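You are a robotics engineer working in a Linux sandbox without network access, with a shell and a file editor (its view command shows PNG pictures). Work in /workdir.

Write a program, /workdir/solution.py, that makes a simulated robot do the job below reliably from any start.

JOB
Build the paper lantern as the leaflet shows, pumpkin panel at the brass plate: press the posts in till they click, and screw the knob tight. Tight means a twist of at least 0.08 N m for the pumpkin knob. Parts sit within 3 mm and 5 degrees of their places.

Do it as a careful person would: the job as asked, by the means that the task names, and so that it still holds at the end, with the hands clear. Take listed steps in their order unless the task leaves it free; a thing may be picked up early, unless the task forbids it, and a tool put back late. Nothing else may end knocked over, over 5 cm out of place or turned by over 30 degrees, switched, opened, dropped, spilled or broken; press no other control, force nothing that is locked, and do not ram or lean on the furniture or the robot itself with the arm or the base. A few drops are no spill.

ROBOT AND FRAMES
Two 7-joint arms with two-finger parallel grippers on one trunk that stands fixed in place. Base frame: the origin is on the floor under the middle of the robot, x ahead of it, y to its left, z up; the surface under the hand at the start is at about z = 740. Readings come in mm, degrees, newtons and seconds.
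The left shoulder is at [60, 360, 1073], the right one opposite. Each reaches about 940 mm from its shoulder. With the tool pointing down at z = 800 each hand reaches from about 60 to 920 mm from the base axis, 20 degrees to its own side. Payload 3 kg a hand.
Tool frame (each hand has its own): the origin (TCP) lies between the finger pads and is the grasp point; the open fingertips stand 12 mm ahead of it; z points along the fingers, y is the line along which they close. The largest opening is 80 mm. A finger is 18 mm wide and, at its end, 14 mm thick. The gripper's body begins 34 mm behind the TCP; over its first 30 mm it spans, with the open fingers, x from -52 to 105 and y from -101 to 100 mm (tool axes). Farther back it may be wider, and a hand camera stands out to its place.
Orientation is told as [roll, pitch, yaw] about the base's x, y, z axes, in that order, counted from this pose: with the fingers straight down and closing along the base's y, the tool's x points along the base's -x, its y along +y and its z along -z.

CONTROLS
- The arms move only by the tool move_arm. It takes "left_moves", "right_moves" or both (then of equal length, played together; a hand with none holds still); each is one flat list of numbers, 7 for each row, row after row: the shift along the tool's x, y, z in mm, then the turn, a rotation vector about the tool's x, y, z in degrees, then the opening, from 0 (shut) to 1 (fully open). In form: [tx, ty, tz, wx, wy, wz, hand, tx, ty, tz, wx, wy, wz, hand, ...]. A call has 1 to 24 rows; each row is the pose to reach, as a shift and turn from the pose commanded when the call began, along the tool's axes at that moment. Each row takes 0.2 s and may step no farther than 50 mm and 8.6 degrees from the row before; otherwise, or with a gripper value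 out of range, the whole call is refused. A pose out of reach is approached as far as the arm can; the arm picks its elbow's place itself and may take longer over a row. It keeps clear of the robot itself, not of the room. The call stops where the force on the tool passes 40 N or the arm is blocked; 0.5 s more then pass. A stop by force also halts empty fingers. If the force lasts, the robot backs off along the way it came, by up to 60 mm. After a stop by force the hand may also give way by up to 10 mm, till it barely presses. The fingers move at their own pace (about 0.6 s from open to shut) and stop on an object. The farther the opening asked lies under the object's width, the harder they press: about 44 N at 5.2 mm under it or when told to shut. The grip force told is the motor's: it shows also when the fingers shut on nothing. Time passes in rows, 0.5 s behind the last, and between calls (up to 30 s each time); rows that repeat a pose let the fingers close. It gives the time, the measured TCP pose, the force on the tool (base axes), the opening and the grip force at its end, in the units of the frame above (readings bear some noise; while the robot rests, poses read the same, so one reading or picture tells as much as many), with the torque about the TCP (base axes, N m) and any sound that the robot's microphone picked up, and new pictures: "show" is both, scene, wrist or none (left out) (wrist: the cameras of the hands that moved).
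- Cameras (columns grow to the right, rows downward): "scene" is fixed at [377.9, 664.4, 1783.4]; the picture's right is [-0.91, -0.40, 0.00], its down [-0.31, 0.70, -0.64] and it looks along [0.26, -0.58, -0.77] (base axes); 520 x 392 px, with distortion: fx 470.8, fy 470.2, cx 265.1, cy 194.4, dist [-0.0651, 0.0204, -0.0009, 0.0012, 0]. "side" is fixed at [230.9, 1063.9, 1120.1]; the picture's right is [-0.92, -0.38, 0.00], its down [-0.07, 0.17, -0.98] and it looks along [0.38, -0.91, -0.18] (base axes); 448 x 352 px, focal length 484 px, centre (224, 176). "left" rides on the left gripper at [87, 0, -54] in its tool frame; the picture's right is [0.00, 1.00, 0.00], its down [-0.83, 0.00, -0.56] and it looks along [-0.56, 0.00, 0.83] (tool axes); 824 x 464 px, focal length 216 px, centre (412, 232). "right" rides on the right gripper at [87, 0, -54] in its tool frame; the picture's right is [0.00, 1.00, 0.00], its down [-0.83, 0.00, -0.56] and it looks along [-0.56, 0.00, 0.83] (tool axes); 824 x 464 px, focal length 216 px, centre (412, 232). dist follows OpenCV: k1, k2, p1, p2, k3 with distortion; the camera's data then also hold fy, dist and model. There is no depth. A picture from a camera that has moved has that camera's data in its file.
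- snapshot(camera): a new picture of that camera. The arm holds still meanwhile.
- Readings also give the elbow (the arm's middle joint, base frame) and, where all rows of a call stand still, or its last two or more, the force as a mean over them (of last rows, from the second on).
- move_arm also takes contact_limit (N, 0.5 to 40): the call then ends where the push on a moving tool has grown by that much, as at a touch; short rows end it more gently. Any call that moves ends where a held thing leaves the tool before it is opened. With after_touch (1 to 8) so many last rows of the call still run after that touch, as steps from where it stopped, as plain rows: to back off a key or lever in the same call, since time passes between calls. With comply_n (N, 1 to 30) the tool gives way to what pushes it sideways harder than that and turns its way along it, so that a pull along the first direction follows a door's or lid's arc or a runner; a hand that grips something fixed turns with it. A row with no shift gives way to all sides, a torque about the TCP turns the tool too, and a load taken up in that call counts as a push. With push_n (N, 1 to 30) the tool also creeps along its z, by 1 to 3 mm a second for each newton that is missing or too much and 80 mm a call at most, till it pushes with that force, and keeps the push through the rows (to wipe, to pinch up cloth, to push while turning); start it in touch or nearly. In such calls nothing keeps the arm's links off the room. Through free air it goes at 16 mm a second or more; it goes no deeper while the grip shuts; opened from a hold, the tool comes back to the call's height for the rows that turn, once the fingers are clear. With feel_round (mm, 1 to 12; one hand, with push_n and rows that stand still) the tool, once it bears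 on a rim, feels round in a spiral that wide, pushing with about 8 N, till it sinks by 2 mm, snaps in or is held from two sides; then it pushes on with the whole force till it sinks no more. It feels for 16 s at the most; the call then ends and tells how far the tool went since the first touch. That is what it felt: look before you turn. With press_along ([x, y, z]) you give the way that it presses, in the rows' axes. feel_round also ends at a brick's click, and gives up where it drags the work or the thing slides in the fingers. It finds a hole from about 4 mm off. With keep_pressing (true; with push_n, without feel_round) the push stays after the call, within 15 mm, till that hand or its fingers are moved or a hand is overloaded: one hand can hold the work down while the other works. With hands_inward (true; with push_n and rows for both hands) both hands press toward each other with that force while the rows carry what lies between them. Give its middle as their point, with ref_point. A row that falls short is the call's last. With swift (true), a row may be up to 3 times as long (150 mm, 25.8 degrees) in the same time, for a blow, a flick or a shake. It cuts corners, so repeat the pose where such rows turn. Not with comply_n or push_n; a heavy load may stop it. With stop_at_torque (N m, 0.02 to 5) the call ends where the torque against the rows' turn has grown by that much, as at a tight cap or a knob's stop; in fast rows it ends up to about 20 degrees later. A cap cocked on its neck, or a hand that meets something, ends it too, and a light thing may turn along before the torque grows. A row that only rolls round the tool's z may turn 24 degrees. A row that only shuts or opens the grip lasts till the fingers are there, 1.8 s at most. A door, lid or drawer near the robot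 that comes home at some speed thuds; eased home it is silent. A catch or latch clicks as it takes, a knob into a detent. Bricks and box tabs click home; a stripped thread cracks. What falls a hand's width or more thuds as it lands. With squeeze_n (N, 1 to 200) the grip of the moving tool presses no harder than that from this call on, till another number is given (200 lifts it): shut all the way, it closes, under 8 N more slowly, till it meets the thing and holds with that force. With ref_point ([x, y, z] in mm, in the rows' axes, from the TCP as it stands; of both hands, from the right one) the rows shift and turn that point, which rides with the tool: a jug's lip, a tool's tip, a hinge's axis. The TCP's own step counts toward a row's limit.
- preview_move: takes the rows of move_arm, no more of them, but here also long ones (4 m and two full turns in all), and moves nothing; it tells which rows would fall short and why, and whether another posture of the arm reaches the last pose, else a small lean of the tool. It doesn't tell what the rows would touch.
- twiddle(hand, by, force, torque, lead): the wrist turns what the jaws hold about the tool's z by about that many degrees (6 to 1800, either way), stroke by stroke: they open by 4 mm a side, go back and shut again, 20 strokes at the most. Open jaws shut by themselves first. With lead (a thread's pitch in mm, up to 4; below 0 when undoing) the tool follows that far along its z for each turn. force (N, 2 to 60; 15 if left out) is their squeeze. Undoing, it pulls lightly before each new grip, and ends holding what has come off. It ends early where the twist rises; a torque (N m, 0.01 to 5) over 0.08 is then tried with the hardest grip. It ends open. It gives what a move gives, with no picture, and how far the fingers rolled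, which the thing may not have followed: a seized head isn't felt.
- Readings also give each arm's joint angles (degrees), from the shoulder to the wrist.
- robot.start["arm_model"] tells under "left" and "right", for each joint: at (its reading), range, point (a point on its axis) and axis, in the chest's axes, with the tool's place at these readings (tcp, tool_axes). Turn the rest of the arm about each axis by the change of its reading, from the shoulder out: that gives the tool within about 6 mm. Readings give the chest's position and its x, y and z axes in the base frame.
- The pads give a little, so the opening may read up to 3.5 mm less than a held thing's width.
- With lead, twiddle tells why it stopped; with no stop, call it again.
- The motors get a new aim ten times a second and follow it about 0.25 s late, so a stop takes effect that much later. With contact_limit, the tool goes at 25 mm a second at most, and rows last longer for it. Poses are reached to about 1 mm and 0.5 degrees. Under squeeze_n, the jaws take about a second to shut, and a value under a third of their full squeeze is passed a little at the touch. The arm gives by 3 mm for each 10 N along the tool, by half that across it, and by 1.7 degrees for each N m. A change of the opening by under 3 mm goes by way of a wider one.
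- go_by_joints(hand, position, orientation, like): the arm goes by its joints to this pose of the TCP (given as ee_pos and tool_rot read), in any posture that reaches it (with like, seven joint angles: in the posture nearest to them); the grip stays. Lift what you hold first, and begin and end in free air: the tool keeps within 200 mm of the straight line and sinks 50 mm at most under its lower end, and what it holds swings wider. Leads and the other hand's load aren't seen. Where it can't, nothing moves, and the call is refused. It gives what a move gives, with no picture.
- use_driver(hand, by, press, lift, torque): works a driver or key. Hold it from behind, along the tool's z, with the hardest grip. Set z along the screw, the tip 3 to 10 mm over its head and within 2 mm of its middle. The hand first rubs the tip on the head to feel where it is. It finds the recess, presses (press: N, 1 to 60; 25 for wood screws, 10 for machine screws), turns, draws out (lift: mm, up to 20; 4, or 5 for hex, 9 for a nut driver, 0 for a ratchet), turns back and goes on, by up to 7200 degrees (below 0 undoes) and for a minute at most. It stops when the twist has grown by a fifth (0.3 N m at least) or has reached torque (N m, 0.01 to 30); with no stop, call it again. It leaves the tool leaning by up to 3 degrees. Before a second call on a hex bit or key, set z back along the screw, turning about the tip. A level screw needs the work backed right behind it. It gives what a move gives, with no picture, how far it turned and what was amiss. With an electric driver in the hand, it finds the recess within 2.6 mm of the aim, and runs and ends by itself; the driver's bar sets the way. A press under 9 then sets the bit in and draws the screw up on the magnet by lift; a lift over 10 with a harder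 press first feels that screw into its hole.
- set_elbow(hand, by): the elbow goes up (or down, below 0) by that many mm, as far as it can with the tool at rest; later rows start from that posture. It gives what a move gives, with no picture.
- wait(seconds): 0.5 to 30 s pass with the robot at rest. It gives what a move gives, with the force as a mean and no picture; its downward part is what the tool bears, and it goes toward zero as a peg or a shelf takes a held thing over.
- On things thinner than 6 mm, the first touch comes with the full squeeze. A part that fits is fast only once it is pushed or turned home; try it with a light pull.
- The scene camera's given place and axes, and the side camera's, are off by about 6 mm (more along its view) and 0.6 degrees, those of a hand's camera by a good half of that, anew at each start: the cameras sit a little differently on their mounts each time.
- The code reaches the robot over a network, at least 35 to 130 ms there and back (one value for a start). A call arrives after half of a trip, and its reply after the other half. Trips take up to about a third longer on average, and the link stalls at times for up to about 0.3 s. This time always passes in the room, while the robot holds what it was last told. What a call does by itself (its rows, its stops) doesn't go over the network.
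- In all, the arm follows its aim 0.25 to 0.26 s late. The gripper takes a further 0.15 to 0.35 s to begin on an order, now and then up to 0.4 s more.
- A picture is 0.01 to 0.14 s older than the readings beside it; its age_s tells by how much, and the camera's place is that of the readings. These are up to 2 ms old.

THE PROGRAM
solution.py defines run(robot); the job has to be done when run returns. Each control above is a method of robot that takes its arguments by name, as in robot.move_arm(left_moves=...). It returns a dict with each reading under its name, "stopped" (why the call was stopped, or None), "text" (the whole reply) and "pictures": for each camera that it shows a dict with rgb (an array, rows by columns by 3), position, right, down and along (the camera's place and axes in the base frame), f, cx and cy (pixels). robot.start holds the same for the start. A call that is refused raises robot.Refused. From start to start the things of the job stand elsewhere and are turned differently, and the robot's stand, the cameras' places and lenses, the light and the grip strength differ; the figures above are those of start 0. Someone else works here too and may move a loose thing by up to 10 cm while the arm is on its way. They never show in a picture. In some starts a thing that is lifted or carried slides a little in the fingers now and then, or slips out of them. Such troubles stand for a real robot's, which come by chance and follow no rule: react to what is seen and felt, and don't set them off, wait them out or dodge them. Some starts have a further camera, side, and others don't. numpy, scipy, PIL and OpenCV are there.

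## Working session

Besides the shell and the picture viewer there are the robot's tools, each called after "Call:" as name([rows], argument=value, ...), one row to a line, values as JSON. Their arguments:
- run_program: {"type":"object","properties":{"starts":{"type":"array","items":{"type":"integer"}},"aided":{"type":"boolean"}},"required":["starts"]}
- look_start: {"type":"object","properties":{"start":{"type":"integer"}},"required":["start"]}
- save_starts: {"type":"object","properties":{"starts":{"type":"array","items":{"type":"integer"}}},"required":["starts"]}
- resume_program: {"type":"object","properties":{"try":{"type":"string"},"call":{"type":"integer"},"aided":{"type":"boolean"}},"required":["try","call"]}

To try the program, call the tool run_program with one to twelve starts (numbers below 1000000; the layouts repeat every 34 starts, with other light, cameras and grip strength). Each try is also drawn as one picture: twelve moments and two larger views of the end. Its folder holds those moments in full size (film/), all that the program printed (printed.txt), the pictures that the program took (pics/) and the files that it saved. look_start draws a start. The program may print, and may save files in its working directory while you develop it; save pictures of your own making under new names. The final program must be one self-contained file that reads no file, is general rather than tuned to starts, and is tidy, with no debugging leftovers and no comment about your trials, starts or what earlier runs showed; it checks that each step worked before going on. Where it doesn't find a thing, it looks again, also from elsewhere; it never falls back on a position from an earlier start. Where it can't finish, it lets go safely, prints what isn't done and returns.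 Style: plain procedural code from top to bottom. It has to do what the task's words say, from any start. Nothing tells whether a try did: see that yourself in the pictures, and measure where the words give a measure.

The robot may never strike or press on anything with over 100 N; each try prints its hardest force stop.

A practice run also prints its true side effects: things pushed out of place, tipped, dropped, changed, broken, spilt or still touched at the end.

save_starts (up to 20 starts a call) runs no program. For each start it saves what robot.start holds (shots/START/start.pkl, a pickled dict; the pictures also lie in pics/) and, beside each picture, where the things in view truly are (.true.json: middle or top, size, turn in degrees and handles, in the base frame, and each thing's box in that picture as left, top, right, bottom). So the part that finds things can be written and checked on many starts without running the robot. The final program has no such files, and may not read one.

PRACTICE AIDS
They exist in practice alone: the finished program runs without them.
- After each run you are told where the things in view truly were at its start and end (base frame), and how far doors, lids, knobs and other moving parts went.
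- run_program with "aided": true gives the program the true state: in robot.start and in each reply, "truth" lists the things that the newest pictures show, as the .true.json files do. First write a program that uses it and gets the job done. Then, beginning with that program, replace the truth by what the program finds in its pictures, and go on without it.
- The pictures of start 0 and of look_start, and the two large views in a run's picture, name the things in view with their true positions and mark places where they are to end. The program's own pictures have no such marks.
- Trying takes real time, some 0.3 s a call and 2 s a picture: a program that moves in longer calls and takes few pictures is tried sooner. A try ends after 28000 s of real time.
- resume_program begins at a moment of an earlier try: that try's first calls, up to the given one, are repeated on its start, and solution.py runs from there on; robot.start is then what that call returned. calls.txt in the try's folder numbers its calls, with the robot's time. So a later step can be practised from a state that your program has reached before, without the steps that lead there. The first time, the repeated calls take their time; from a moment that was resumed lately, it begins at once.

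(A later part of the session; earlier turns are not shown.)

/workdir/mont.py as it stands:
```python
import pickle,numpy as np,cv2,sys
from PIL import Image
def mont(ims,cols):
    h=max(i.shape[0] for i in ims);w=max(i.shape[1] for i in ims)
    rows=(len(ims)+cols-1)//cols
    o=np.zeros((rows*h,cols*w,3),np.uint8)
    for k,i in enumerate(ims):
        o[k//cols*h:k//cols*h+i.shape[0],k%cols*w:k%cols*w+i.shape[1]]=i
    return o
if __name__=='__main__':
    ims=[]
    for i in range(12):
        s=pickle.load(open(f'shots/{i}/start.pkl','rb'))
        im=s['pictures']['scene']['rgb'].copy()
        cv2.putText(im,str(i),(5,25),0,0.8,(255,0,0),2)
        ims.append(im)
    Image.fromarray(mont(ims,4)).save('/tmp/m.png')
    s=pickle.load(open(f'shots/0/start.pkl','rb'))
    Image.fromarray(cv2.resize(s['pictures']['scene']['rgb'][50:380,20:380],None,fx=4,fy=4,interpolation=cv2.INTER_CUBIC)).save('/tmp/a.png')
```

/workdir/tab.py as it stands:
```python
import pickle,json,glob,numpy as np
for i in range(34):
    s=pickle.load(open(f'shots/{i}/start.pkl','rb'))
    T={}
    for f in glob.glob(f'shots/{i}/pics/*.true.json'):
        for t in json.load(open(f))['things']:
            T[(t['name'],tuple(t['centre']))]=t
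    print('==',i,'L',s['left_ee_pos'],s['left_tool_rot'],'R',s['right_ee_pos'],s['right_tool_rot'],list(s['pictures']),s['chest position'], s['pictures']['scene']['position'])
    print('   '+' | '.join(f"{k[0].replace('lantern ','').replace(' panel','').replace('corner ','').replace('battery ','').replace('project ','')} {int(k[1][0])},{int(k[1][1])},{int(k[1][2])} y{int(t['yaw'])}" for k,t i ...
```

```bash
cd /workdir; cat src/e_finding.py src/f_planning.py
```

```text
# ---------------------------------------------------------------- finding

# Poses (x, y, z, yaw) from which a hand's camera overlooks its side of the table.
LOOKOUTS = {"right": [(560, -130, 1030, 0), (590, -390, 1030, 0), (780, -400, 1010, 90)],
            "left": [(560, 230, 1030, 0), (680, 380, 1010, -90)]}
FURTHER_LOOKOUTS = {"right": [(780, -200, 1010, 0), (750, -300, 1010, 170), (560, -450, 1010, 90), (620, -80, 1010, 150)],
                    "left": [(780, 230, 1010, 0), (720, 200, 1010, 150), (560, 100, 1010, 60), (500, 300, 1010, -60)]}
RESTS = {"left": (430, 380, 1050), "right": (430, -380, 1050)}
TABLE_MIDDLE = upright(700, 0, 0)
TABLE_SPAN = (210, 570)

things = {}


def body_of(name):
    return placed(things[name]["shape"], things[name]["pose"])


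def scenery(*left_out):
    return [p for name, thing in things.items() if "pose" in thing and name not in left_out for p in body_of(name)]


def rest(hand):
    if apart(aims[hand], pose(RESTS[hand])) > 5:
        travel(hand, pointing_down(*RESTS[hand]))


def travel(hand, target, load=()):
    """Takes the hand, and the load in it, to the target, over the top of everything on the table."""
    if apart(target, pose(RESTS[hand])) > 5:
        rest("left" if hand == "right" else "right")
    points = np.vstack([p["points"] for p in gripper_shape(80) + list(load)])
    hang = max(-(points @ tool[2, :3]).min() for tool in (aims[hand], target))
    on_table = scenery("leaflet", *[name for name, thing in things.items() if thing.get("held") is not None])
    level = max([MAT_Z + 135] + [p["points"][:, 2].max() for p in on_table]) + 15 + hang
    way = [drawn_in(hand, shifted(tool, z=max(0, level - tool[2, 3]))) for tool in (aims[hand], target)]
    near = apart(aims[hand], target) < 12 and np.linalg.norm(turn_of(inverse(aims[hand]) @ target)) < 6
    return move(hand, *([] if near else way), target)


def look_from(hand, spots):
    views = []
    for spot in spots:
        travel(hand, drawn_in(hand, pointing_down(*spot)))
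        views.append(look(hand))
    return views


def best_pose(name, views, centre, span):
    """The pose of the thing on which the two clearest views agree, or None."""
    thing = things[name]
    shape, others = thing["shape"] + thing["stand"], scenery(name)
    starts, found = [], []
    for view in views:
        for score, start in search(view, shape, others, centre, span, thing["yaws"])[:2]:
            if score > 0.5 and all(apart(start, other) > 8 for other in starts):
                starts.append(start)
    for start in starts:
        where, share = refine(views, shape, others, start, thing["spread"])
        scores = sorted(match(view, placed(shape, where), others)[0] for view in views)[-2:]
        note("candidate", name, where, share, scores)
        if scores[0] > 0.55 and scores[-1] > 0.7:
            found.append((sum(scores) + share, where))
    return max(found, key=lambda item: item[0])[1] if found else None


def find(name, views=()):
    """Searches the whole table for the thing, with more views from elsewhere until it shows."""
    thing = things[name]
    thing.pop("pose", None)
    views = list(views)
    for lookouts in [{}] * bool(views) + [LOOKOUTS] * (not views) + [FURTHER_LOOKOUTS]:
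        for hand, spots in lookouts.items():
            views += look_from(hand, spots)
        where = best_pose(name, views, shifted(TABLE_MIDDLE, z=thing["level"]), TABLE_SPAN)
        if where is not None:
            thing["pose"] = where
            return
    raise Stuck(f"the {name} is not to be found")


def measure(name, view):
    """Measures the thing from close by, also if it has been moved. False if it is not near."""
    thing = things[name]
    others = scenery(name)
    where, share = refine([view], thing["shape"], others, thing["pose"], thing["spread"], (8, 5, 3, 2, 1.5))
    score = match(view, placed(thing["shape"], where), others)[0]
    note("measure", name, where, share, score)
    if share < 0.5 or score < 0.5:
        where = best_pose(name, [view], upright(*thing["pose"][:2, 3], thing["level"], yaw_of(thing["pose"])), (130, 130))
    if where is not None:
        thing["pose"] = where
    return where is not None


def turn_plate_forward(views):
    """Of the foot's four sides, the one that isn't dark has the brass plate."""
    plate = corners((-60, -57, -55), (-15, -5, 5, 15), (FOOT_TOP,))
    things["foot"]["pose"] = min((things["foot"]["pose"] @ upright(0, 0, 0, yaw) for yaw in (0, 90, 180, 270)),
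                                 key=lambda side: sum(colour_at(v, "dark", carried(side, plate)).sum() for v in views))


def calibrate(hand):
    """Finds how the hand's camera sits on its mount, from views all round the foot."""
    for _ in range(3):
        foot = things["foot"]["pose"]
        bearing = wrist_middle(hand, foot) - 45
        spots = [(*carried(upright(*foot[:2, 3], 0, bearing + yaw), (-short, 0, 0))[:2], z, bearing + yaw)
                 for yaw, short, z in ((-85, 20, 910), (0, 10, 980), (0, 60, 910), (85, 20, 910), (150, 20, 940))]
        views = look_from(hand, spots)
        mounts[hand] = CAMERA_MOUNT.copy()
        where, share = refine(views, FOOT, [], foot, (10, 10, 0, 0, 0, 5), (12, 8, 5, 3, 2, 1.5, 1.5), calibrate=True)
        shares = [refine([view], FOOT, [], where, (0.2, 0.2, 0, 0, 0, 0.1), (1.5,))[1] for view in views]
        note("calibrate", hand, where, share, shares, inverse(CAMERA_MOUNT) @ mounts[hand])
        if min(shares) > 0.45:
            things["foot"]["pose"] = where
            return views
        find("foot")
        turn_plate_forward(views[-1:])
    raise Stuck(f"the {hand} camera's views of the foot don't agree")


def find_mat(views):
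    """The middle of the cutting mat, from the ground that shows its colour."""
    xs, ys = np.arange(400, 1000, 3.0), np.arange(-700, 700, 3.0)
    ground = np.stack([*np.meshgrid(xs, ys, indexing="ij"), np.full((len(xs), len(ys)), MAT_Z)], axis=-1)
    green = np.any([colour_at(view, "mat", ground) for view in views], axis=0).astype(np.uint8)
    count, labels, stats, _ = cv2.connectedComponentsWithStats(cv2.morphologyEx(green, cv2.MORPH_OPEN, np.ones((7, 7))))
    if count < 2:
        raise Stuck("the mat is not to be found")
    middle, size, angle = cv2.minAreaRect(ground[labels == 1 + stats[1:, 4].argmax()][:, :2].astype(np.float32))
    note("mat", middle, size, angle)
    return upright(*middle, MAT_Z, (angle + 45) % 90 - 45)


def survey():
    """Calibrates both cameras and finds every part. Returns the mat's pose."""
    things.update(kit())
    things["stands"] = part([], pose=np.eye(4))
    views = look_from("right", LOOKOUTS["right"][::-1])
    find("foot", views)
    turn_plate_forward(views)
    calibrate("right")
    calibrate("left")
    views += look_from("left", LOOKOUTS["left"])
    mat = find_mat(views)
    leaflets = [item for view in views for item in search(view, LEAFLET, [], mat @ upright(200, 0, -6), (90, 330))[:1]]
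    if leaflets:
        things["leaflet"] = part(LEAFLET, pose=max(leaflets, key=lambda item: item[0])[1])
        note("leaflet", things["leaflet"]["pose"], [s for s, _ in leaflets])
    for name in sorted(list(kit())[1:], key=lambda name: -np.ptp(things[name]["shape"][0]["points"], axis=0).sum()):
        find(name, views)
        things["stands"]["shape"] += placed(things[name]["stand"], things[name]["pose"])
        things[name]["stand"] = []
    posts = [name for name in things if name.startswith("post")]
    for name, where in zip(posts, sorted((things[name]["pose"] for name in posts), key=lambda p: p[1, 3])):
        things[name]["pose"] = where
    return mat


# ---------------------------------------------------------------- planning

def surface_points(shape, spacing=6.0):
    points = []
    for p in shape:
        for a, b, c in p["points"][ConvexHull(p["points"]).simplices]:
            count = int(max(np.linalg.norm([a - b, b - c, c - a], axis=1)) / spacing) + 1
            points += [a + (i * (b - a) + j * (c - a)) / count for i in range(count + 1) for j in range(count + 1 - i)]
    points = np.array(points)
    return points[np.unique((points / (0.7 * spacing)).round(), axis=0, return_index=True)[1]]


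BODY_POINTS = surface_points(HAND_BODY)
FINGER_POINTS = surface_points(gripper_shape(0)[-2:], 4.0)


def clearance(points, pieces, limit=20.0):
    """How far the points stay from the pieces, up to the limit."""
    low, high = points.min(axis=0) - limit, points.max(axis=0) + limit
    for p in pieces:
        if p["planes"] is not None and (p["points"].max(axis=0) > low).all() and (p["points"].min(axis=0) < high).all():
            limit = min(limit, (points @ p["planes"][:, :3].T + p["planes"][:, 3]).max(axis=1).min())
    return limit


def comes_down_clear(tool, opening, others, own, margin):
    """Whether the hand can come straight down to this pose round the own pieces, clear of all else."""
    finger = FINGER_POINTS + (0, opening / 2, 0)
    fingers, body = carried(tool, np.vstack([finger, finger * (1, -1, 1)])), carried(tool, BODY_POINTS)
    return body[:, 2].min() > MAT_Z + margin and all(
        clearance(fingers + (0, 0, up), others, margin) >= margin
        and clearance(body + (0, 0, up), others + own, margin) >= margin for up in (0, 20, 45, 75, 105))


def grips(thing, tilts):
    """The ways to grip the thing, the plainest first: (hand, yaw, tool pose in the thing's frame, aside)."""
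    def oddness(way):
        hand, yaw, tilt, slide, aside = way
        turned = abs((yaw_of(thing["pose"]) + yaw + 180) % 360 - 180)
        return 40 * thing["hands"].index(hand) + abs(tilt) + abs(slide) / 2 + abs(aside) + turned / 40

    for hand, yaw, tilt, slide, aside in sorted(itertools.product(
            thing["hands"], thing["grip_yaws"], tilts, thing["slides"], thing["asides"]), key=oddness):
        yield hand, yaw, upright(0, 0, thing["height"], yaw) @ pointing_down(slide, 0, 0, 0, tilt), aside


def plan_grip(name, goal, tilts=None):
    """A grip with which a hand can both take the thing and put it at the goal, or None."""
    thing = things[name]
    others = scenery(name)

    def works(hand, where, grip, opening, rise):
        return (can_reach(hand, where @ grip) and can_reach(hand, shifted(where @ grip, z=rise))
                and comes_down_clear(where @ grip, opening, others, placed(thing["shape"], where), margin))

    for margin in (9.0, 5.0, 2.5):
        for hand, yaw, grip, aside in grips(thing, tilts or thing["tilts"]):
            opening = min(80, thing["opening"] + 2 * abs(aside))
            if works(hand, thing["pose"], grip @ pose((0, aside, 0)), opening, 50):
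                for turn in (0,) if thing["has_front"] else (-yaw, 90 - yaw, -90 - yaw, 180 - yaw):
                    if works(hand, goal @ upright(0, 0, 3, turn), grip, thing["opening"], thing.get("depth", 0) + 30):
                        note("plan", name, hand, yaw, stance(hand, thing["pose"] @ grip), aside, turn, margin)
                        return {"hand": hand, "grip": grip, "aside": aside, "opening": opening, "turn": turn}
    return None


def mat_spots(mat, border, step):
    half = MAT_HALF - border
    return [mat @ upright(x, y, 0) for x in np.arange(-half[0], half[0], step) for y in np.arange(-half[1], half[1], step)]


def in_the_way(name, where, spot):
    """Whether the loose thing, standing there, would hinder the foot's move to the spot or the work there."""
    radius = np.linalg.norm(things[name]["shape"][0]["points"][:, :2], axis=1).max() + (30 if name == "roof" else 0)
    track = np.linspace(things["foot"]["pose"][:2, 3], spot[:2, 3], 12)
    return abs(track - where[:2, 3]).max(axis=1).min() < 72 + radius or apart(where, spot) < 115 + 0.7 * radius


def choose_spot(mat):
    """Where on the mat to build: near the foot, with room, and where both hands reach every side."""
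    fixed = [thing["pose"] for name, thing in things.items() if "post" in name or "panel" in name]
    spots = [spot for spot in mat_spots(mat, 72, 6.0) if min(apart(spot, other) for other in fixed) > 112
             and spare_reach("left", spot @ pointing_down(47, 0, 240)) > 4
             and spare_reach("right", spot @ pointing_down(0, 47, 240)) > 4]
    if not spots:
        raise Stuck("there is no free spot on the mat that both hands reach")
    return min(spots, key=lambda spot: apart(spot, things["foot"]["pose"])
               + 100 * sum(in_the_way(name, things[name]["pose"], spot) for name in LOOSE))


def parking_spots(name, mat, spot):
    """Free places on the mat for a loose thing, the roomiest first."""
    others = [p["points"][:, :2] for p in scenery(name, "leaflet")]
    border = 90 if name == "roof" else 30

    def merit(where):
        room = min(np.linalg.norm(np.clip(where[:2, 3], p.min(axis=0), p.max(axis=0)) - where[:2, 3]) for p in others)
        return min(room, border + 60) + 0.3 * min(apart(where, spot), 180) - 0.05 * apart(where, things[name]["pose"])

    return sorted((where for where in mat_spots(mat, border, 15.0) if not in_the_way(name, where, spot)
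                   and spare_reach("right", where @ pointing_down(0, 0, 20)) > 10), key=merit, reverse=True)[:3]
```

```bash
cd /workdir; cat src/g_job.py dev/wrap.py dev/off.py; python3 tab.py | head -80
```

```text
# ---------------------------------------------------------------- handling

def approach(name, plan):
    """Brings the open hand round the thing, measuring it on the way. False if it has moved."""
    thing, hand = things[name], plan["hand"]
    grip = plan["grip"] @ pose((0, plan["aside"], 0))
    planned = thing["pose"]
    top = max(p["points"][:, 2].max() for p in thing["shape"]) - thing["height"]
    openings[hand] = plan["opening"]
    for rise in (max(top + 35, MAT_Z + 160 - (planned @ grip)[2, 3]), top + 22, 0):
        target = shifted(thing["pose"] @ grip, z=rise)
        if rise > top + 22:
            arrived = travel(hand, drawn_in(hand, target))
        else:
            arrived = move(hand, target, step=5, contact_limit=4)
        if not measure(name, look(hand)):
            find(name)
            return False
        moved = apart(thing["pose"], planned) > 8 or np.linalg.norm(turn_of(inverse(planned) @ thing["pose"])) > 10
        if moved or not arrived:
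            return False
    return apart(thing["pose"] @ grip, tool_pose(hand)) < 2.5


def close_on(name, plan):
    """Shuts the hand and notes how the thing lies in it. False if the width is not the thing's."""
    thing, hand = things[name], plan["hand"]
    slack = inverse(tool_pose(hand)) @ thing["pose"] @ plan["grip"]
    width = set_opening(hand, 0, squeeze_n=thing["squeeze"])
    note("closed", name, width, slack)
    if not abs(width - thing["width"]) < 2:
        set_opening(hand, plan["opening"])
        return False
    thing["held"] = pose(slack[:3, 3] * (1, 0, 1), (0, turn_of(slack)[1], 0)) @ inverse(plan["grip"])
    return True


def holds(name, hand):
    return abs(reading(hand, "width") - things[name]["width"]) < 2


def let_go(name, hand):
    thing = things[name]
    thing["pose"] = tool_pose(hand) @ thing.pop("held")
    set_opening(hand, thing["opening"])
    move(hand, drawn_in(hand, shifted(aims[hand], z=45)), step=10)


def pick(name, goal, tilts=None):
    """Takes the thing with a grip that suits the goal. Returns the plan, or None if there is no such grip."""
    for _ in range(6):
        plan = plan_grip(name, goal, tilts)
        if plan is None:
            return None
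        if approach(name, plan) and close_on(name, plan):
            return plan
        move(plan["hand"], drawn_in(plan["hand"], shifted(aims[plan["hand"]], z=45)), step=10)
    raise Stuck(f"the {name} can't be gripped")


def carry(name, hand, where):
    """Takes the held thing to this pose. False if it is lost on the way."""
    thing = things[name]
    travel(hand, drawn_in(hand, where @ inverse(thing["held"])), placed(thing["shape"], thing["held"]))
    return holds(name, hand)


def lift(name, hand):
    move(hand, drawn_in(hand, shifted(aims[hand], z=26)), step=6)
    return holds(name, hand)


def measure_held(name, view):
    """Measures how the thing lies in the hand."""
    thing = things[name]
    shape = placed(thing["shape"], thing["held"])
    where, share = refine([view], shape, scenery(name), view["tool"], (0.5, 0.3, 0.5, 0.1, 0.3, 0.2), (3, 2, 1.5))
    loose, share2 = refine([view], shape, scenery(name), view["tool"], (5, 0.3, 5, 0.1, 5, 0.2), (8, 5, 3, 2, 1.5))
    note("held", name, inverse(view["tool"]) @ where, share, inverse(view["tool"]) @ loose, share2)
    thing["held"] = inverse(view["tool"]) @ where @ thing["held"]
    thing["pose"] = view["tool"] @ thing["held"]


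def lost(name, hand):
    things[name].pop("held")
    set_opening(hand, things[name]["opening"])
    find(name)


def park(name, mat, spot):
    """Moves a loose thing to a free place on the mat."""
    for goal in parking_spots(name, mat, spot):
        plan = pick(name, goal, (0, 4, -4, 8, -8, 12, -12, 20, -20, 30, -30))
        if plan is not None:
            hand, goal = plan["hand"], goal @ upright(0, 0, 0, plan["turn"])
            if lift(name, hand) and carry(name, hand, shifted(goal, z=12)):
                move(hand, shifted(goal, z=-10) @ inverse(things[name]["held"]), step=1.5, contact_limit=3)
                let_go(name, hand)
                if measure(name, look(hand)):
                    return
                return find(name)
            return lost(name, hand)
    raise Stuck(f"the {name} is out of the hands' reach")


# ---------------------------------------------------------------- the leaflet's steps

def set_foot(mat):
    """Slides the foot, by its ring, to a spot where both hands can work on it."""
    foot = things["foot"]
    spot = choose_spot(mat)
    note("spot", spot)
    for _ in range(4):
        for name in LOOSE:
            if in_the_way(name, things[name]["pose"], spot):
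                park(name, mat, spot)
        if apart(foot["pose"], spot) < 4 and abs(yaw_of(inverse(spot) @ foot["pose"])) < 5:
            return
        start = foot["pose"]
        plan = pick("foot", spot)
        if plan is None:
            break
        hand = plan["hand"]
        if apart(foot["pose"], start) < 8:
            move(hand, spot @ inverse(foot["held"]), step=6, turn=4, contact_limit=12)
        let_go("foot", hand)
        foot["pose"] = upright(*foot["pose"][:2, 3], MAT_Z, yaw_of(foot["pose"]))
        if not measure("foot", look(hand)):
            find("foot")
    raise Stuck("the foot can't be brought within reach")


def seat_of(name, turn=0):
    return things["foot"]["pose"] @ things[name]["seat"] @ upright(0, 0, 0, turn)


def above_seat(name, hand):
    return (tool_pose(hand) @ things[name]["held"])[2, 3] - seat_of(name)[2, 3]


def line_up(name, plan):
    """Brings the held part right over its seat, measuring both. False if the part is lost."""
    thing, hand = things[name], plan["hand"]
    gaps = [110, 14] if name == "tea light" else [30, 10]
    for _ in range(6):
        aimed = seat_of(name, plan["turn"]) @ inverse(thing["held"])
        if not carry(name, hand, shifted(seat_of(name, plan["turn"]), z=thing["depth"] + gaps[0])):
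            return False
        view = look(hand)
        measure_held(name, view)
        if not measure("foot", view):
            find("foot")
        elif apart(aimed, seat_of(name, plan["turn"]) @ inverse(thing["held"])) < 5:
            gaps.pop(0)
            if not gaps:
                return True
    raise Stuck(f"the {name} can't be lined up with its seat")


def lower_in(name, plan):
    """Lowers the held part into its seat, until it bears. Returns how far it stays above the seat."""
    thing, hand = things[name], plan["hand"]
    tool = seat_of(name, plan["turn"]) @ inverse(thing["held"])
    move(hand, shifted(tool, z=thing["depth"] + 5))
    link["sounds"] = ""
    stages = [(thing["depth"] - 12, 1.5), (6, 5.0)] if thing["depth"] > 20 else []
    for height, step in stages + [(-7, 1.0)]:
        if not move(hand, shifted(tool, z=height), step=step, contact_limit=thing["push"]):
            break
    note("lowered", name, above_seat(name, hand), inverse(tool) @ tool_pose(hand), reading(hand, "ft_force"), reading(hand, "ft_torque"), link["sounds"])
    return above_seat(name, hand)


def screw_tight(hand):
    """Runs the knob down its stud, then presses the lantern on the mat and twists the knob home."""
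    command("move_arm", **{hand + "_moves": [v for i in (1, 2, 3, 4, 5, 6) for v in (0, 0, 0, 0, 0, 7.0 * i, 0)]}, push_n=3)
    note("started", above_seat("knob", hand))
    for _ in range(4):
        reply = command("twiddle", hand=hand, by=1080, force=20, torque=0.07, lead=1.0)
        note("twiddled", above_seat("knob", hand), reply["stopped"], reply["fingers rolled"])
        if reply["stopped"]:
            break
    take_aim(hand)
    openings[hand] = things["knob"]["opening"]
    move(hand, shifted(aims[hand], z=35), step=10)
    things["knob"].pop("held")
    things["knob"]["pose"] = seat_of("knob")
    measure("foot", look(hand))
    x, y, z = seat_of("knob")[:3, 3]
    tool = pointing_down(x, y, z + things["knob"]["height"] + 0.5, wrist_middle(hand, aims[hand]) + 60)
    move(hand, shifted(tool, z=35))
    move(hand, tool, step=3, contact_limit=4)
    set_opening(hand, 0, squeeze_n=40)
    move(hand, shifted(tool, z=-4), step=1)
    note("pressed", reading(hand, "ft_force"), reading(hand, "width"))
    twist = 0.0
    for _ in range(35):
        play(hand, [aims[hand] @ pose(turn=(0, 0, 3))] * 8)
        twist = reading(hand, "ft_torque")[2]
        note("twist", twist, reading(hand, "ft_force"), reading(hand, "width"), tool_pose(hand))
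        if twist > 0.2:
            break
    move(hand, shifted(aims[hand], z=4), step=1)
    set_opening(hand, things["knob"]["opening"])
    move(hand, shifted(aims[hand], z=45), step=10)
    return twist


def sits(name, hand):
    """Looks whether the part sits in its seat."""
    thing = things[name]
    x, y, z, _, _, yaw = stance(hand, aims[hand])
    travel(hand, drawn_in(hand, pointing_down(*things["foot"]["pose"][:2, 3], max(z, MAT_Z + 185), yaw)))
    view = look(hand)
    thing["pose"] = seat_of(name)
    measure("foot", view)
    where, share = refine([view], thing["shape"], scenery(name), seat_of(name), (2, 2, 2, 0.5, 0.5, 1), (5, 3, 2, 1.5))
    note("sits", name, inverse(seat_of(name)) @ where, share, match(view, placed(thing["shape"], seat_of(name)), scenery(name)))
    return True


def fit(name, mat):
    """Fetches the part and fits it to the lantern."""
    thing = things[name]
    for _ in range(4):
        plan = pick(name, seat_of(name))
        if plan is None and name in LOOSE:
            park(name, mat, things["foot"]["pose"])
            continue
        if plan is None:
            break
        hand = plan["hand"]
        if not lift(name, hand):
            lost(name, hand)
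            continue
        for _ in range(4):
            if not line_up(name, plan):
                break
            if lower_in(name, plan) < (12 if name == "knob" else 2.5):
                break
            move(hand, shifted(aims[hand], z=thing["depth"] + 10 - above_seat(name, hand)), step=5)
        else:
            raise Stuck(f"the {name} doesn't go in")
        if not holds(name, hand):
            lost(name, hand)
            continue
        if name == "knob":
            screw_tight(hand)
        else:
            let_go(name, hand)
        if sits(name, hand):
            things["foot"]["shape"] = things["foot"]["shape"] + placed(things.pop(name)["shape"], thing["seat"])
            return
    raise Stuck(f"the {name} can't be fitted")


def run(robot):
    link.update(robot=robot, reply=robot.start)
    things.clear()
    for hand in SHOULDERS:
        take_aim(hand)
        openings[hand] = 80
    try:
        mat = survey()
        set_foot(mat)
        for name in list(kit())[1:]:
            fit(name, mat)
        print("The lantern is built.")
    except Stuck as reason:
        print("Stopped:", reason)
    for hand in SHOULDERS:
        rest(hand)


# ================================================================ DEV ONLY
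import pickle, time, traceback, sys
np.set_printoptions(precision=2, suppress=True, linewidth=250)
_dev = {"n": 0, "truth": {}, "t0": time.time(), "calls": 0, "quiet": False}
def _f(x):
    if isinstance(x, np.ndarray) and x.shape == (4, 4): return f"<{x[0,3]:.1f} {x[1,3]:.1f} {x[2,3]:.1f}|" + " ".join(f"{v:.1f}" for v in turn_of(x)) + ">"
    if isinstance(x, (float, np.floating)): return f"{x:.2f}"
    if isinstance(x, (list, tuple)): return "[" + " ".join(_f(v) for v in x) + "]"
    return str(x)
def note(*a): print(f"{link['reply']['time_s']:.0f}s c{_dev['calls']} p{_dev['n']-1}", *[_f(x) for x in a], flush=True)
class _Robot:
    def __init__(s, r): s.r = r; s.start = r.start; s.Refused = r.Refused
    def __getattr__(s, k):
        f = getattr(s.r, k)
        def g(**kw):
            r = f(**kw); _dev["calls"] += 1
            for l in r["text"].split("\n"):
                key = l.split(":")[0]
                if k != "snapshot" and not key.startswith(("left_", "right_", "chest", "time_s", "left joints", "right joints", "stops so", "strokes")) and "changed by as much" not in l: print("      >>", l[:260])
            if k == "snapshot":
                h = kw["camera"]; d = dict(r["pictures"][h]); d["truth"] = r.get("truth"); d["hand"] = h
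                d["reading"] = {a: b for a, b in link["reply"].items() if a != "pictures"}
                d["things"] = things; d["mounts"] = mounts; d["rgb"] = cv2.imencode(".png", d["rgb"])[1]
                pickle.dump(d, open(f"p{_dev['n']}.pkl", "wb")); _dev["n"] += 1
                for t in r.get("truth") or []:
                    if "board" in t["name"] or "leaflet" in t["name"]: continue
                    now = (tuple(t["centre"]), t["yaw"], t["tilt"]); old = _dev["truth"].setdefault(t["name"], [])
                    if not any(np.linalg.norm(np.subtract(now[0], o[0])) < 1.1 and abs(now[1] - o[1]) < 1.1 and abs(now[2] - o[2]) < 1.1 for o in old[-12:]):
                        old.append(now); print(f"      TRUE p{_dev['n']-1}", t["name"], *now)
            return r
        return g
_run = run
def run(robot):
    try: _run(_Robot(robot))
    except Exception: traceback.print_exc(file=sys.stdout)
    print("real", round(time.time() - _dev["t0"]), "cpu", round(time.process_time()), "calls", _dev["calls"])
import os;os.environ['OMP_NUM_THREADS']=os.environ['OPENBLAS_NUM_THREADS']='1'
import sys,pickle,numpy as np,cv2
sys.path[:0]=['/workdir','/workdir/dev']
from mont import mont
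from PIL import Image
np.set_printoptions(precision=2,suppress=True,linewidth=200)
for f in ('a_geometry','b_kit','c_vision','d_motion','e_finding','f_planning','g_job'): exec(open(f'/workdir/src/{f}.py').read())
DOWN=np.diag([-1.,1,-1,1])
def tool_of(r,h):
    M=np.eye(4); M[:3,:3]=Rotation.from_euler('xyz',r[h+'_tool_rot'],degrees=True).as_matrix(); M=M@DOWN; M[:3,3]=r[h+'_ee_pos']; return M
def L(n,h):
    p=pickle.load(open(f'/workdir/runs/{n}.pkl','rb')); r=p['reading']
    v=make_view(h,p,tool_of(r,h),r[h+'_width']); v['truth']=p['truth']; return v
def fmt(M): return f"{M[:3,3].round(2)} rot {turn_of(M).round(2)}"
def overlay(v,shape,others=[],sc=4,pad=15,gamma=.7,whole=False,label=None):
    o=outlines(v,shape,others)
    uv=np.vstack([project(v,x[1]) for x in o]) if o else np.array([[0,0],[820,460.]])
    x0,y0=np.maximum(uv.min(0)-pad,0).astype(int);x1,y1=(uv.max(0)+pad).astype(int)
    if whole: x0,y0,x1,y1=0,0,824,464
    if sc>10: sc=min(8,sc/max(x1-x0,y1-y0))
    im=cv2.resize((255*(np.clip(v['rgb'][y0:y1,x0:x1],0,255)/255.)**gamma).astype(np.uint8),None,fx=sc,fy=sc,interpolation=cv2.INTER_CUBIC)
    for p,P,n,*_ in o:
        px=project(v,P); off,c=edges_near(v,p['colour'],px,n,1.5)
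        for (u,w),a,b in zip(px,off,c): cv2.circle(im,(int((u-x0+.5)*sc),int((w-y0+.5)*sc)),1,(0,255,255) if abs(a)<.6 and b>8 else (255,0,0),-1)
    if label: cv2.putText(im,str(label),(5,20),0,0.6,(255,0,255),2)
    return im
def show(ims,cols,f='/tmp/a.png'): Image.fromarray(mont(ims,cols)).save(f)
def fitdims(items,x0,free,reaches=(3,2,1.5,1.5),cal=None):
< truncated lines 341-404 >
...post 640,111,812 y-90 | post 640,173,812 y-90 | post 640,235,812 y-90 | foot 740,-105,757 y-90 | board 710,-105,754 y-90 | roof 686,-497,771 y155 | leaf 795,195,800 y-90 | pumpkin knob 674,-293,760 y-80 | pumpkin 795,65,800 y-90
== 4 L [524.2, 216.4, 1024.2] [0.0, 0.0, 0.0] R [480.2, -261.8, 1009.8] [0.0, 0.0, 0.0] ['scene', 'right', 'left', 'side'] [0.0, 0.1, 1073.2] [1135.7 -521.4 1539.3]
   acorn 795,-175,800 y-90 | bat 795,-305,800 y-90 | tea light 852,-327,764 y-69 | post 640,149,812 y-90 | post 640,211,812 y-90 | post 640,273,812 y-90 | post 640,335,812 y-90 | foot 740,-5,757 y-90 | board 710,-5,754 y-90 | roof 683,-347,771 y-127 | leaf 795,295,800 y-90 | pumpkin knob 743,-168,760 y70 | pumpkin 795,165,800 y-90
== 5 L [401.2, 605.0, 997.9] [0.0, 0.0, 0.0] R [494.7, -315.6, 989.9] [0.0, 0.0, 0.0] ['scene', 'right', 'left', 'side'] [-0.1, 0.0, 1072.9] [ 278.7  778.5 1604.4]
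   acorn 845,-225,800 y-90 | bat 845,-355,800 y-90 | tea light 589,-216,759 y-116 | post 690,99,812 y-90 | post 690,161,812 y-90 | post 690,223,812 y-90 | post 690,285,812 y-90 | roof 728,-450,771 y-74 | leaf 845,245,800 y-90 | pumpkin knob 805,-263,760 y45 | pumpkin 845,115,800 y-90
== 6 L [652.7, 136.1, 1074.1] [0.0, 0.0, 0.0] R [565.2, -412.5, 1075.6] [0.0, 0.0, 0.0] ['scene', 'right', 'left', 'side'] [0.0, 0.0, 1073.0] [1124.6 -585.9 1536.5]
   acorn 795,-275,800 y-90 | bat 795,-405,800 y-90 | tea light 634,-142,764 y179 | post 640,49,812 y-90 | post 640,111,812 y-90 | post 640,173,812 y-90 | post 640,235,812 y-90 | foot 740,-105,757 y-90 | leaflet 994,-4,873 y-91 | board 710,-105,754 y-90 | roof 699,-424,771 y-171 | leaf 795,195,800 y-90 | pumpkin knob 743,-202,760 y99 | pumpkin 795,65,800 y-90
== 7 L [604.7, 191.1, 1059.0] [0.0, 0.0, 0.0] R [588.1, -350.6, 1065.5] [0.0, 0.0, 0.0] ['scene', 'right', 'left', 'side'] [-0.0, -0.0, 1073.0] [ 985.3  528.3 1547.4]
   acorn 795,-175,800 y-90 | bat 795,-305,800 y-90 | tea light 585,-113,764 y-45 | post 640,149,812 y-90 | post 640,211,812 y-90 | post 640,273,812 y-90 | post 640,335,812 y-90 | foot 740,-5,757 y-90 | board 710,-5,754 y-90 | roof 673,-375,771 y28 | leaf 795,295,800 y-90 | pumpkin knob 733,-153,760 y165 | pumpkin 795,165,800 y-90
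== 8 L [594.0, 187.6, 1033.1] [0.0, 0.0, 0.0] R [471.1, -225.1, 1055.8] [0.0, 0.0, -0.1] ['scene', 'right', 'left', 'side'] [-0.1, -0.1, 1073.1] [ 971.4  634.6 1447.9]
   acorn 845,-175,800 y-90 | bat 845,-305,800 y-90 | tea light 681,-32,764 y-56 | post 690,149,812 y-90 | post 690,211,812 y-90 | post 690,273,812 y-90 | post 690,335,812 y-90 | foot 790,-5,757 y-90 | board 760,-5,754 y-90 | roof 663,-211,771 y-81 | leaf 845,295,800 y-90 | pumpkin knob 812,-210,760 y77 | pumpkin 845,165,800 y-90
== 9 L [618.3, 184.3, 1052.3] [0.0, 0.0, 0.0] R [512.6, -314.0, 1093.2] [0.0, 0.0, 0.0] ['scene', 'right', 'left', 'side'] [-0.2, -0.0, 1072.8] [ 900.8  579.1 1354.5]
   acorn 795,-275,800 y-90 | bat 795,-405,800 y-90 | tea light 585,-139,764 y82 | post 640,49,812 y-90 | post 640,111,812 y-90 | post 640,173,812 y-90 | post 640,235,812 y-90 | foot 740,-105,757 y-90 | board 710,-105,754 y-90 | roof 604,-459,771 y102 | leaf 795,195,800 y-90 | pumpkin knob 691,-297,760 y10 | pumpkin 795,65,800 y-90
== 10 L [560.8, 187.3, 1045.4] [0.0, 0.0, 0.0] R [557.8, -309.6, 1046.0] [0.0, 0.0, 0.0] ['scene', 'right', 'left', 'side'] [-0.0, -0.1, 1073.0] [ 923.5  593.6 1548.7]
   acorn 795,-175,800 y-90 | bat 795,-305,800 y-90 | tea light 743,-138,764 y-21 | post 640,149,812 y-90 | post 640,211,812 y-90 | post 640,273,812 y-90 | post 640,335,812 y-90 | foot 740,-5,757 y-90 | board 710,-5,754 y-90 | roof 694,-365,771 y-165 | leaf 795,295,800 y-90 | pumpkin knob 666,-137,760 y135 | pumpkin 795,165,800 y-90
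== 11 L [606.0, 241.8, 1092.3] [0.0, 0.0, -0.1] R [588.2, -332.5, 1013.3] [0.0, 0.0, 0.0] ['scene', 'right', 'left', 'side'] [0.0, 0.1, 1073.0] [  27.9 1199.2 1940.6]
   acorn 795,-125,800 y-90 | bat 795,-255,800 y-90 | tea light 767,-347,764 y67 | post 640,199,812 y-90 | post 640,261,812 y-90 | post 640,323,812 y-90 | post 640,385,812 y-90 | foot 740,45,757 y-90 | board 710,45,754 y-90 | roof 697,-217,771 y95 | leaf 795,345,800 y-90 | pumpkin knob 682,-88,760 y-77 | pumpkin 795,215,800 y-90
== 12 L [624.7, 156.1, 1050.5] [0.0, 0.0, 0.0] R [637.4, -278.4, 1063.2] [0.0, 0.0, 0.0] ['scene', 'right', 'left', 'side'] [0.0, -0.0, 1073.2] [1062.3  458.6 1468.4]
   acorn 845,-225,800 y-90 | bat 845,-355,800 y-90 | tea light 570,-115,759 y160 | post 690,99,812 y-90 | post 690,161,812 y-90 | post 690,223,812 y-90 | post 690,285,812 y-90 | foot 790,-55,757 y-90 | board 760,-55,754 y-90 | roof 731,-324,771 y-94 | leaf 845,245,800 y-90 | pumpkin knob 713,-160,760 y-40 | pumpkin 845,115,800 y-90
== 13 L [587.8, 160.3, 1036.6] [0.0, 0.0, 0.0] R [500.3, -261.1, 990.8] [0.0, 0.0, 0.0] ['scene', 'right', 'left', 'side'] [0.2, -0.1, 1073.1] [ 868.7  400.3 1620.5]
   acorn 845,-275,800 y-90 | bat 845,-405,800 y-90 | tea light 585,-62,759 y-127 | post 690,49,812 y-90 | post 690,111,812 y-90 | post 690,173,812 y-90 | post 690,235,812 y-90 | foot 790,-105,757 y-90 | board 760,-105,754 y-90 | roof 627,-411,771 y93 | leaf 845,195,800 y-90 | pumpkin knob 711,-246,760 y-13 | pumpkin 845,65,800 y-90
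== 14 L [512.2, 215.3, 1042.6] [0.0, 0.0, 0.0] R [558.1, -259.3, 1012.4] [0.0, 0.0, -0.1] ['scene', 'right', 'left', 'side'] [0.0, 0.1, 1073.2] [ 777.4  544.9 1613. ]
   acorn 795,-175,800 y-90 | bat 795,-305,800 y-90 | tea light 854,-129,764 y18 | post 640,149,812 y-90 | post 640,211,812 y-90 | post 640,273,812 y-90 | post 640,335,812 y-90 | foot 740,-5,757 y-90 | board 710,-5,754 y-90 | roof 589,-219,771 y-88 | leaf 795,295,800 y-90 | pumpkin knob 757,-231,760 y76 | pumpkin 795,165,800 y-90
== 15 L [406.1, 597.7, 1009.5] [0.0, 0.0, 0.0] R [561.6, -407.3, 1058.7] [0.0, 0.0, 0.0] ['scene', 'right', 'left', 'side'] [-0.1, -0.0, 1073.1] [ 300.9  729.7 1639.6]
   acorn 795,-225,800 y-90 | bat 795,-355,800 y-90 | tea light 550,-363,762 y-170 | post 640,99,812 y-90 | post 640,161,812 y-90 | post 640,223,812 y-90 | post 640,285,812 y-90 | roof 691,-348,771 y97 | leaf 795,245,800 y-90 | pumpkin knob 697,-177,760 y104 | pumpkin 795,115,800 y-90
== 16 L [551.4, 295.8, 1073.5] [0.0, 0.0, -0.1] R [485.8, -194.7, 1022.8] [0.0, 0.0, 0.0] ['scene', 'right', 'left', 'side'] [-0.1, -0.0, 1073.0] [ 782.7  553.5 1555.6]
   acorn 845,-175,800 y-90 | bat 845,-305,800 y-90 | tea light 613,36,764 y60 | post 690,149,812 y-90 | post 690,211,812 y-90 | post 690,273,812 y-90 | post 690,335,812 y-90 | foot 790,-5,757 y-90 | board 760,-5,754 y-90 | roof 737,-309,771 y-153 | leaf 845,295,800 y-90 | pumpkin knob 764,-111,760 y-20 | pumpkin 845,165,800 y-90
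== 17 L [507.1, 142.8, 1057.5] [0.0, 0.0, 0.0] R [559.9, -328.0, 1058.3] [0.0, 0.0, 0.0] ['scene', 'right', 'left', 'side'] [0.1, 0.2, 1073.0] [1193.5 -545.7 1528.8]
   acorn 795,-225,800 y-90 | bat 795,-355,800 y-90 | tea light 643,-104,764 y-88 | post 640,99,812 y-90 | post 640,161,812 y-90 | post 640,223,812 y-90 | post 640,285,812 y-90 | foot 740,-55,757 y-90 | board 710,-55,754 y-90 | roof 622,-420,771 y-65 | leaf 795,245,800 y-90 | pumpkin knob 693,-186,760 y-105 | pumpkin 795,115,800 y-90
== 18 L [584.3, 123.3, 1076.4] [0.0, 0.0, 0.0] R [459.9, -306.6, 1039.5] [0.0, 0.0, 0.0] ['scene', 'right', 'left', 'side'] [0.1, 0.0, 1072.9] [1169.8 -556.9 1455.8]
   acorn 795,-275,800 y-90 | bat 795,-405,800 y-90 | tea light 577,-49,764 y152 | post 640,49,812 y-90 | post 640,111,812 y-90 | post 640,173,812 y-90 | post 640,235,812 y-90 | foot 740,-105,757 y-90 | board 710,-105,754 y-90 | roof 672,-415,771 y-38 | leaf 795,195,800 y-90 | pumpkin knob 696,-275,760 y-112 | pumpkin 795,65,800 y-90
== 19 L [632.5, 269.2, 1026.2] [0.0, 0.0, 0.0] R [611.5, -266.1, 1089.4] [0.0, 0.0, 0.0] ['scene', 'right', 'left', 'side'] [0.1, -0.1, 1072.8] [1137.4  229.5 1558.9]
   acorn 795,-175,800 y-90 | bat 795,-305,800 y-90 | tea light 539,150,759 y42 | post 640,149,812 y-90 | post 640,211,812 y-90 | post 640,273,812 y-90 | post 640,335,812 y-90 | foot 740,-5,757 y-90 | board 710,-5,754 y-90 | roof 653,-319,771 y26 | leaf 795,295,800 y-90 | pumpkin knob 756,-118,760 y164 | pumpkin 795,165,800 y-90
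== 20 L [632.6, 207.9, 1049.3] [0.0, 0.0, 0.0] R [448.9, -260.9, 1030.7] [0.0, 0.0, 0.0] ['scene', 'right', 'left', 'side'] [-0.0, 0.0, 1073.0] [ 261.4  593.  1485.6]
   acorn 795,-175,800 y-90 | bat 795,-305,800 y-90 | tea light 588,-189,764 y-179 | post 640,149,812 y-90 | post 640,211,812 y-90 | post 640,273,812 y-90 | post 640,335,812 y-90 | foot 740,-5,757 y-90 | board 710,-5,754 y-90 | roof 655,-370,771 y175 | leaf 795,295,800 y-90 | pumpkin knob 764,-260,760 y178 | pumpkin 795,165,800 y-90
== 21 L [575.1, 143.9, 1028.7] [0.0, 0.0, 0.0] R [598.7, -335.7, 1057.5] [0.0, 0.0, 0.0] ['scene', 'right', 'left', 'side'] [-0.1, -0.2, 1072.9] [1183.9 -439.5 1618.2]
   acorn 795,-225,800 y-90 | bat 795,-355,800 y-90 | tea light 641,-47,764 y-166 | post 640,99,812 y-90 | post 640,161,812 y-90 | post 640,223,812 y-90 | post 640,285,812 y-90 | foot 740,-55,757 y-90 | board 710,-55,754 y-90 | roof 621,-431,771 y7 | leaf 795,245,800 y-90 | pumpkin knob 691,-250,760 y162 | pumpkin 795,115,800 y-90
== 22 L [423.8, 569.6, 1044.8] [0.0, 0.0, 0.0] R [457.6, -357.6, 1023.8] [0.0, 0.0, 0.0] ['scene', 'right', 'left', 'side'] [0.2, 0.1, 1073.1] [ 257.6  545.5 1746.6]
   acorn 795,-275,800 y-90 | bat 795,-405,800 y-90 | tea light 858,-475,764 y-123 | post 640,49,812 y-90 | post 640,111,812 y-90 | post 640,173,812 y-90 | post 640,235,812 y-90 | roof 664,-426,771 y175 | leaf 795,195,800 y-90 | pumpkin knob 738,-292,760 y171 | pumpkin 795,65,800 y-90
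== 23 L [540.2, 192.5, 1015.9] [0.0, 0.0, 0.0] R [493.2, -310.5, 1026.2] [0.0, 0.0, 0.0] ['scene', 'right', 'left', 'side'] [-0.1, -0.1, 1072.9] [ 650.2  644.3 1548.1]
   acorn 795,-175,800 y-90 | bat 795,-305,800 y-90 | tea light 857,-277,764 y180 | post 640,149,812 y-90 | post 640,211,812 y-90 | post 640,273,812 y-90 | post 640,335,812 y-90 | foot 740,-5,757 y-90 | board 710,-5,754 y-90 | roof 686,-279,771 y165 | leaf 795,295,800 y-90 | pumpkin knob 665,-149,760 y17 | pumpkin 795,165,800 y-90
== 24 L [597.6, 179.8, 1083.5] [0.0, 0.0, 0.0] R [513.0, -221.9, 1077.2] [0.0, 0.0, 0.0] ['scene', 'right', 'left', 'side'] [0.3, 0.1, 1072.9] [1171.9 -366.6 1574.8]
   acorn 795,-175,800 y-90 | bat 795,-305,800 y-90 | tea light 733,-150,764 y86 | post 640,149,812 y-90 | post 640,211,812 y-90 | post 640,273,812 y-90 | post 640,335,812 y-90 | foot 740,-5,757 y-90 | board 710,-5,754 y-90 | roof 627,-334,771 y103 | leaf 795,295,800 y-90 | pumpkin knob 737,-258,760 y-133 | pumpkin 795,165,800 y-90
== 25 L [652.5, 202.8, 1032.3] [0.0, 0.0, 0.0] R [259.3, -594.4, 1060.1] [0.0, 0.0, 0.0] ['scene', 'right', 'left', 'side'] [0.0, 0.0, 1072.9] [1056.1  547.9 1513. ]
   acorn 845,-225,800 y-90 | bat 845,-355,800 y-90 | tea light 602,-168,763 y53 | post 690,99,812 y-90 | post 690,161,812 y-90 | post 690,223,812 y-90 | post 690,285,812 y-90 | foot 790,-55,757 y-90 | board 760,-55,754 y-90 | roof 694,-427,771 y-61 | leaf 845,245,800 y-90 | pumpkin knob 797,-258,760 y-46 | pumpkin 845,115,800 y-90
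== 26 L [391.8, 617.0, 1057.6] [0.0, 0.0, 0.0] R [555.8, -288.4, 1031.0] [0.0, 0.0, 0.0] ['scene', 'right', 'left', 'side'] [0.0, -0.1, 1073.0] [ 648.7 1307.1 1620. ]
   acorn 845,-225,800 y-90 | bat 845,-355,800 y-90 | tea light 625,-6,764 y62 | post 690,99,812 y-90 | post 690,161,812 y-90 | post 690,223,812 y-90 | post 690,285,812 y-90 | foot 790,-55,757 y-90 | board 760,-55,754 y-90 | roof 651,-407,771 y-167 | leaf 845,245,800 y-90 | pumpkin knob 778,-287,760 y138 | pumpkin 845,115,800 y-90
== 27 L [464.8, 719.1, 994.0] [0.1, -0.1, 0.0] R [539.7, -187.1, 1043.7] [0.0, 0.0, 0.0] ['scene', 'right', 'left', 'side'] [-0.0, 0.0, 1073.0] [ -77.3   -6.8 1515.6]
   acorn 845,-175,800 y-90 | bat 845,-305,800 y-90 | tea light 591,54,761 y13 | post 690,149,812 y-90 | post 690,211,812 y-90 | post 690,273,812 y-90 | post 690,335,812 y-90 | foot 790,-5,757 y-90 | board 760,-5,754 y-90 | roof 724,-365,771 y124 | leaf 845,295,800 y-90 | pumpkin knob 722,-242,760 y2 | pumpkin 845,165,800 y-90
== 28 L [366.4, 646.9, 1008.7] [0.0, 0.0, 0.0] R [546.3, -210.2, 1071.4] [0.0, 0.0, -0.1] ['scene', 'right', 'left', 'side'] [0.0, -0.0, 1072.9] [ 227.9 1118.  1817.5]
   acorn 845,-175,800 y-90 | bat 845,-305,800 y-90 | tea light 593,56,762 y-167 | post 690,149,812 y-90 | post 690,211,812 y-90 | post 690,273,812 y-90 | post 690,335,812 y-90 | foot 790,-5,757 y-90 | board 760,-5,754 y-90 | roof 699,-365,771 y81 | leaf 845,295,800 y-90 | pumpkin knob 745,-102,760 y-56 | pumpkin 845,165,800 y-90
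== 29 L [486.5, 190.2, 1068.4] [0.0, 0.0, 0.0] R [571.6, -386.9, 1069.0] [0.0, 0.0, 0.0] ['scene', 'right', 'left', 'side'] [-0.1, -0.0, 1073.0] [ 446.   683.  1343.9]
   acorn 795,-225,800 y-90 | bat 795,-355,800 y-90 | tea light 553,-193,763 y-15 | post 640,99,812 y-90 | post 640,161,812 y-90 | post 640,223,812 y-90 | post 640,285,812 y-90 | roof 619,-336,771 y-84 | leaf 795,245,800 y-90 | pumpkin knob 745,-221,760 y143 | pumpkin 795,115,800 y-90
== 30 L [509.5, 224.6, 1062.2] [0.0, 0.0, 0.0] R [488.3, -208.8, 1023.1] [0.0, 0.0, 0.0] ['scene', 'right', 'left', 'side'] [0.1, 0.0, 1073.0] [1099.9 -242.8 1624.7]
   acorn 795,-175,800 y-90 | bat 795,-305,800 y-90 | tea light 563,-39,764 y38 | post 640,149,812 y-90 | post 640,211,812 y-90 | post 640,273,812 y-90 | post 640,335,812 y-90 | foot 740,-5,757 y-90 | board 710,-5,754 y-90 | roof 633,-320,771 y16 | leaf 795,295,800 y-90 | pumpkin knob 667,-106,760 y142 | pumpkin 795,165,800 y-90
== 31 L [608.9, 207.4, 1045.2] [0.0, 0.0, 0.0] R [517.4, -299.9, 1069.0] [0.0, 0.0, 0.0] ['scene', 'right', 'left', 'side'] [-0.0, -0.0, 1073.0] [ 769.4  433.  1631.1]
   acorn 845,-275,800 y-90 | bat 845,-405,800 y-90 | tea light 736,-211,764 y14 | post 690,49,812 y-90 | post 690,111,812 y-90 | post 690,173,812 y-90 | post 690,235,812 y-90 | roof 685,-465,771 y69 | leaf 845,195,800 y-90 | pumpkin knob 809,-246,760 y162 | pumpkin 845,65,800 y-90
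== 32 L [602.3, 147.7, 1057.4] [0.0, 0.0, 0.0] R [596.4, -357.7, 998.5] [0.0, 0.0, 0.0] ['scene', 'right', 'left', 'side'] [-0.1, -0.0, 1072.8] [  70.3  808.1 1641.8]
   acorn 795,-175,800 y-90 | bat 795,-305,800 y-90 | tea light 581,-176,764 y61 | post 640,149,812 y-90 | post 640,211,812 y-90 | post 640,273,812 y-90 | post 640,335,812 y-90 | foot 740,-5,757 y-90 | board 710,-5,754 y-90 | roof 690,-371,771 y3 | leaf 795,295,800 y-90 | pumpkin knob 734,-202,760 y0 | pumpkin 795,165,800 y-90
== 33 L [416.9, 581.4, 1075.9] [0.0, 0.0, 0.0] R [447.0, -274.2, 1049.9] [0.0, 0.0, 0.0] ['scene', 'right', 'left', 'side'] [0.1, 0.0, 1073.1] [ 414.3  813.  1595.7]
   acorn 795,-275,800 y-90 | bat 795,-405,800 y-90 | tea light 689,-264,764 y179 | post 640,49,812 y-90 | post 640,111,812 y-90 | post 640,173,812 y-90 | post 640,235,812 y-90 | foot 740,-105,757 y-90 | board 710,-105,754 y-90 | roof 577,-325,771 y-176 | leaf 795,195,800 y-90 | pumpkin knob 739,-291,760 y-166 | pumpkin 795,65,800 y-90
```

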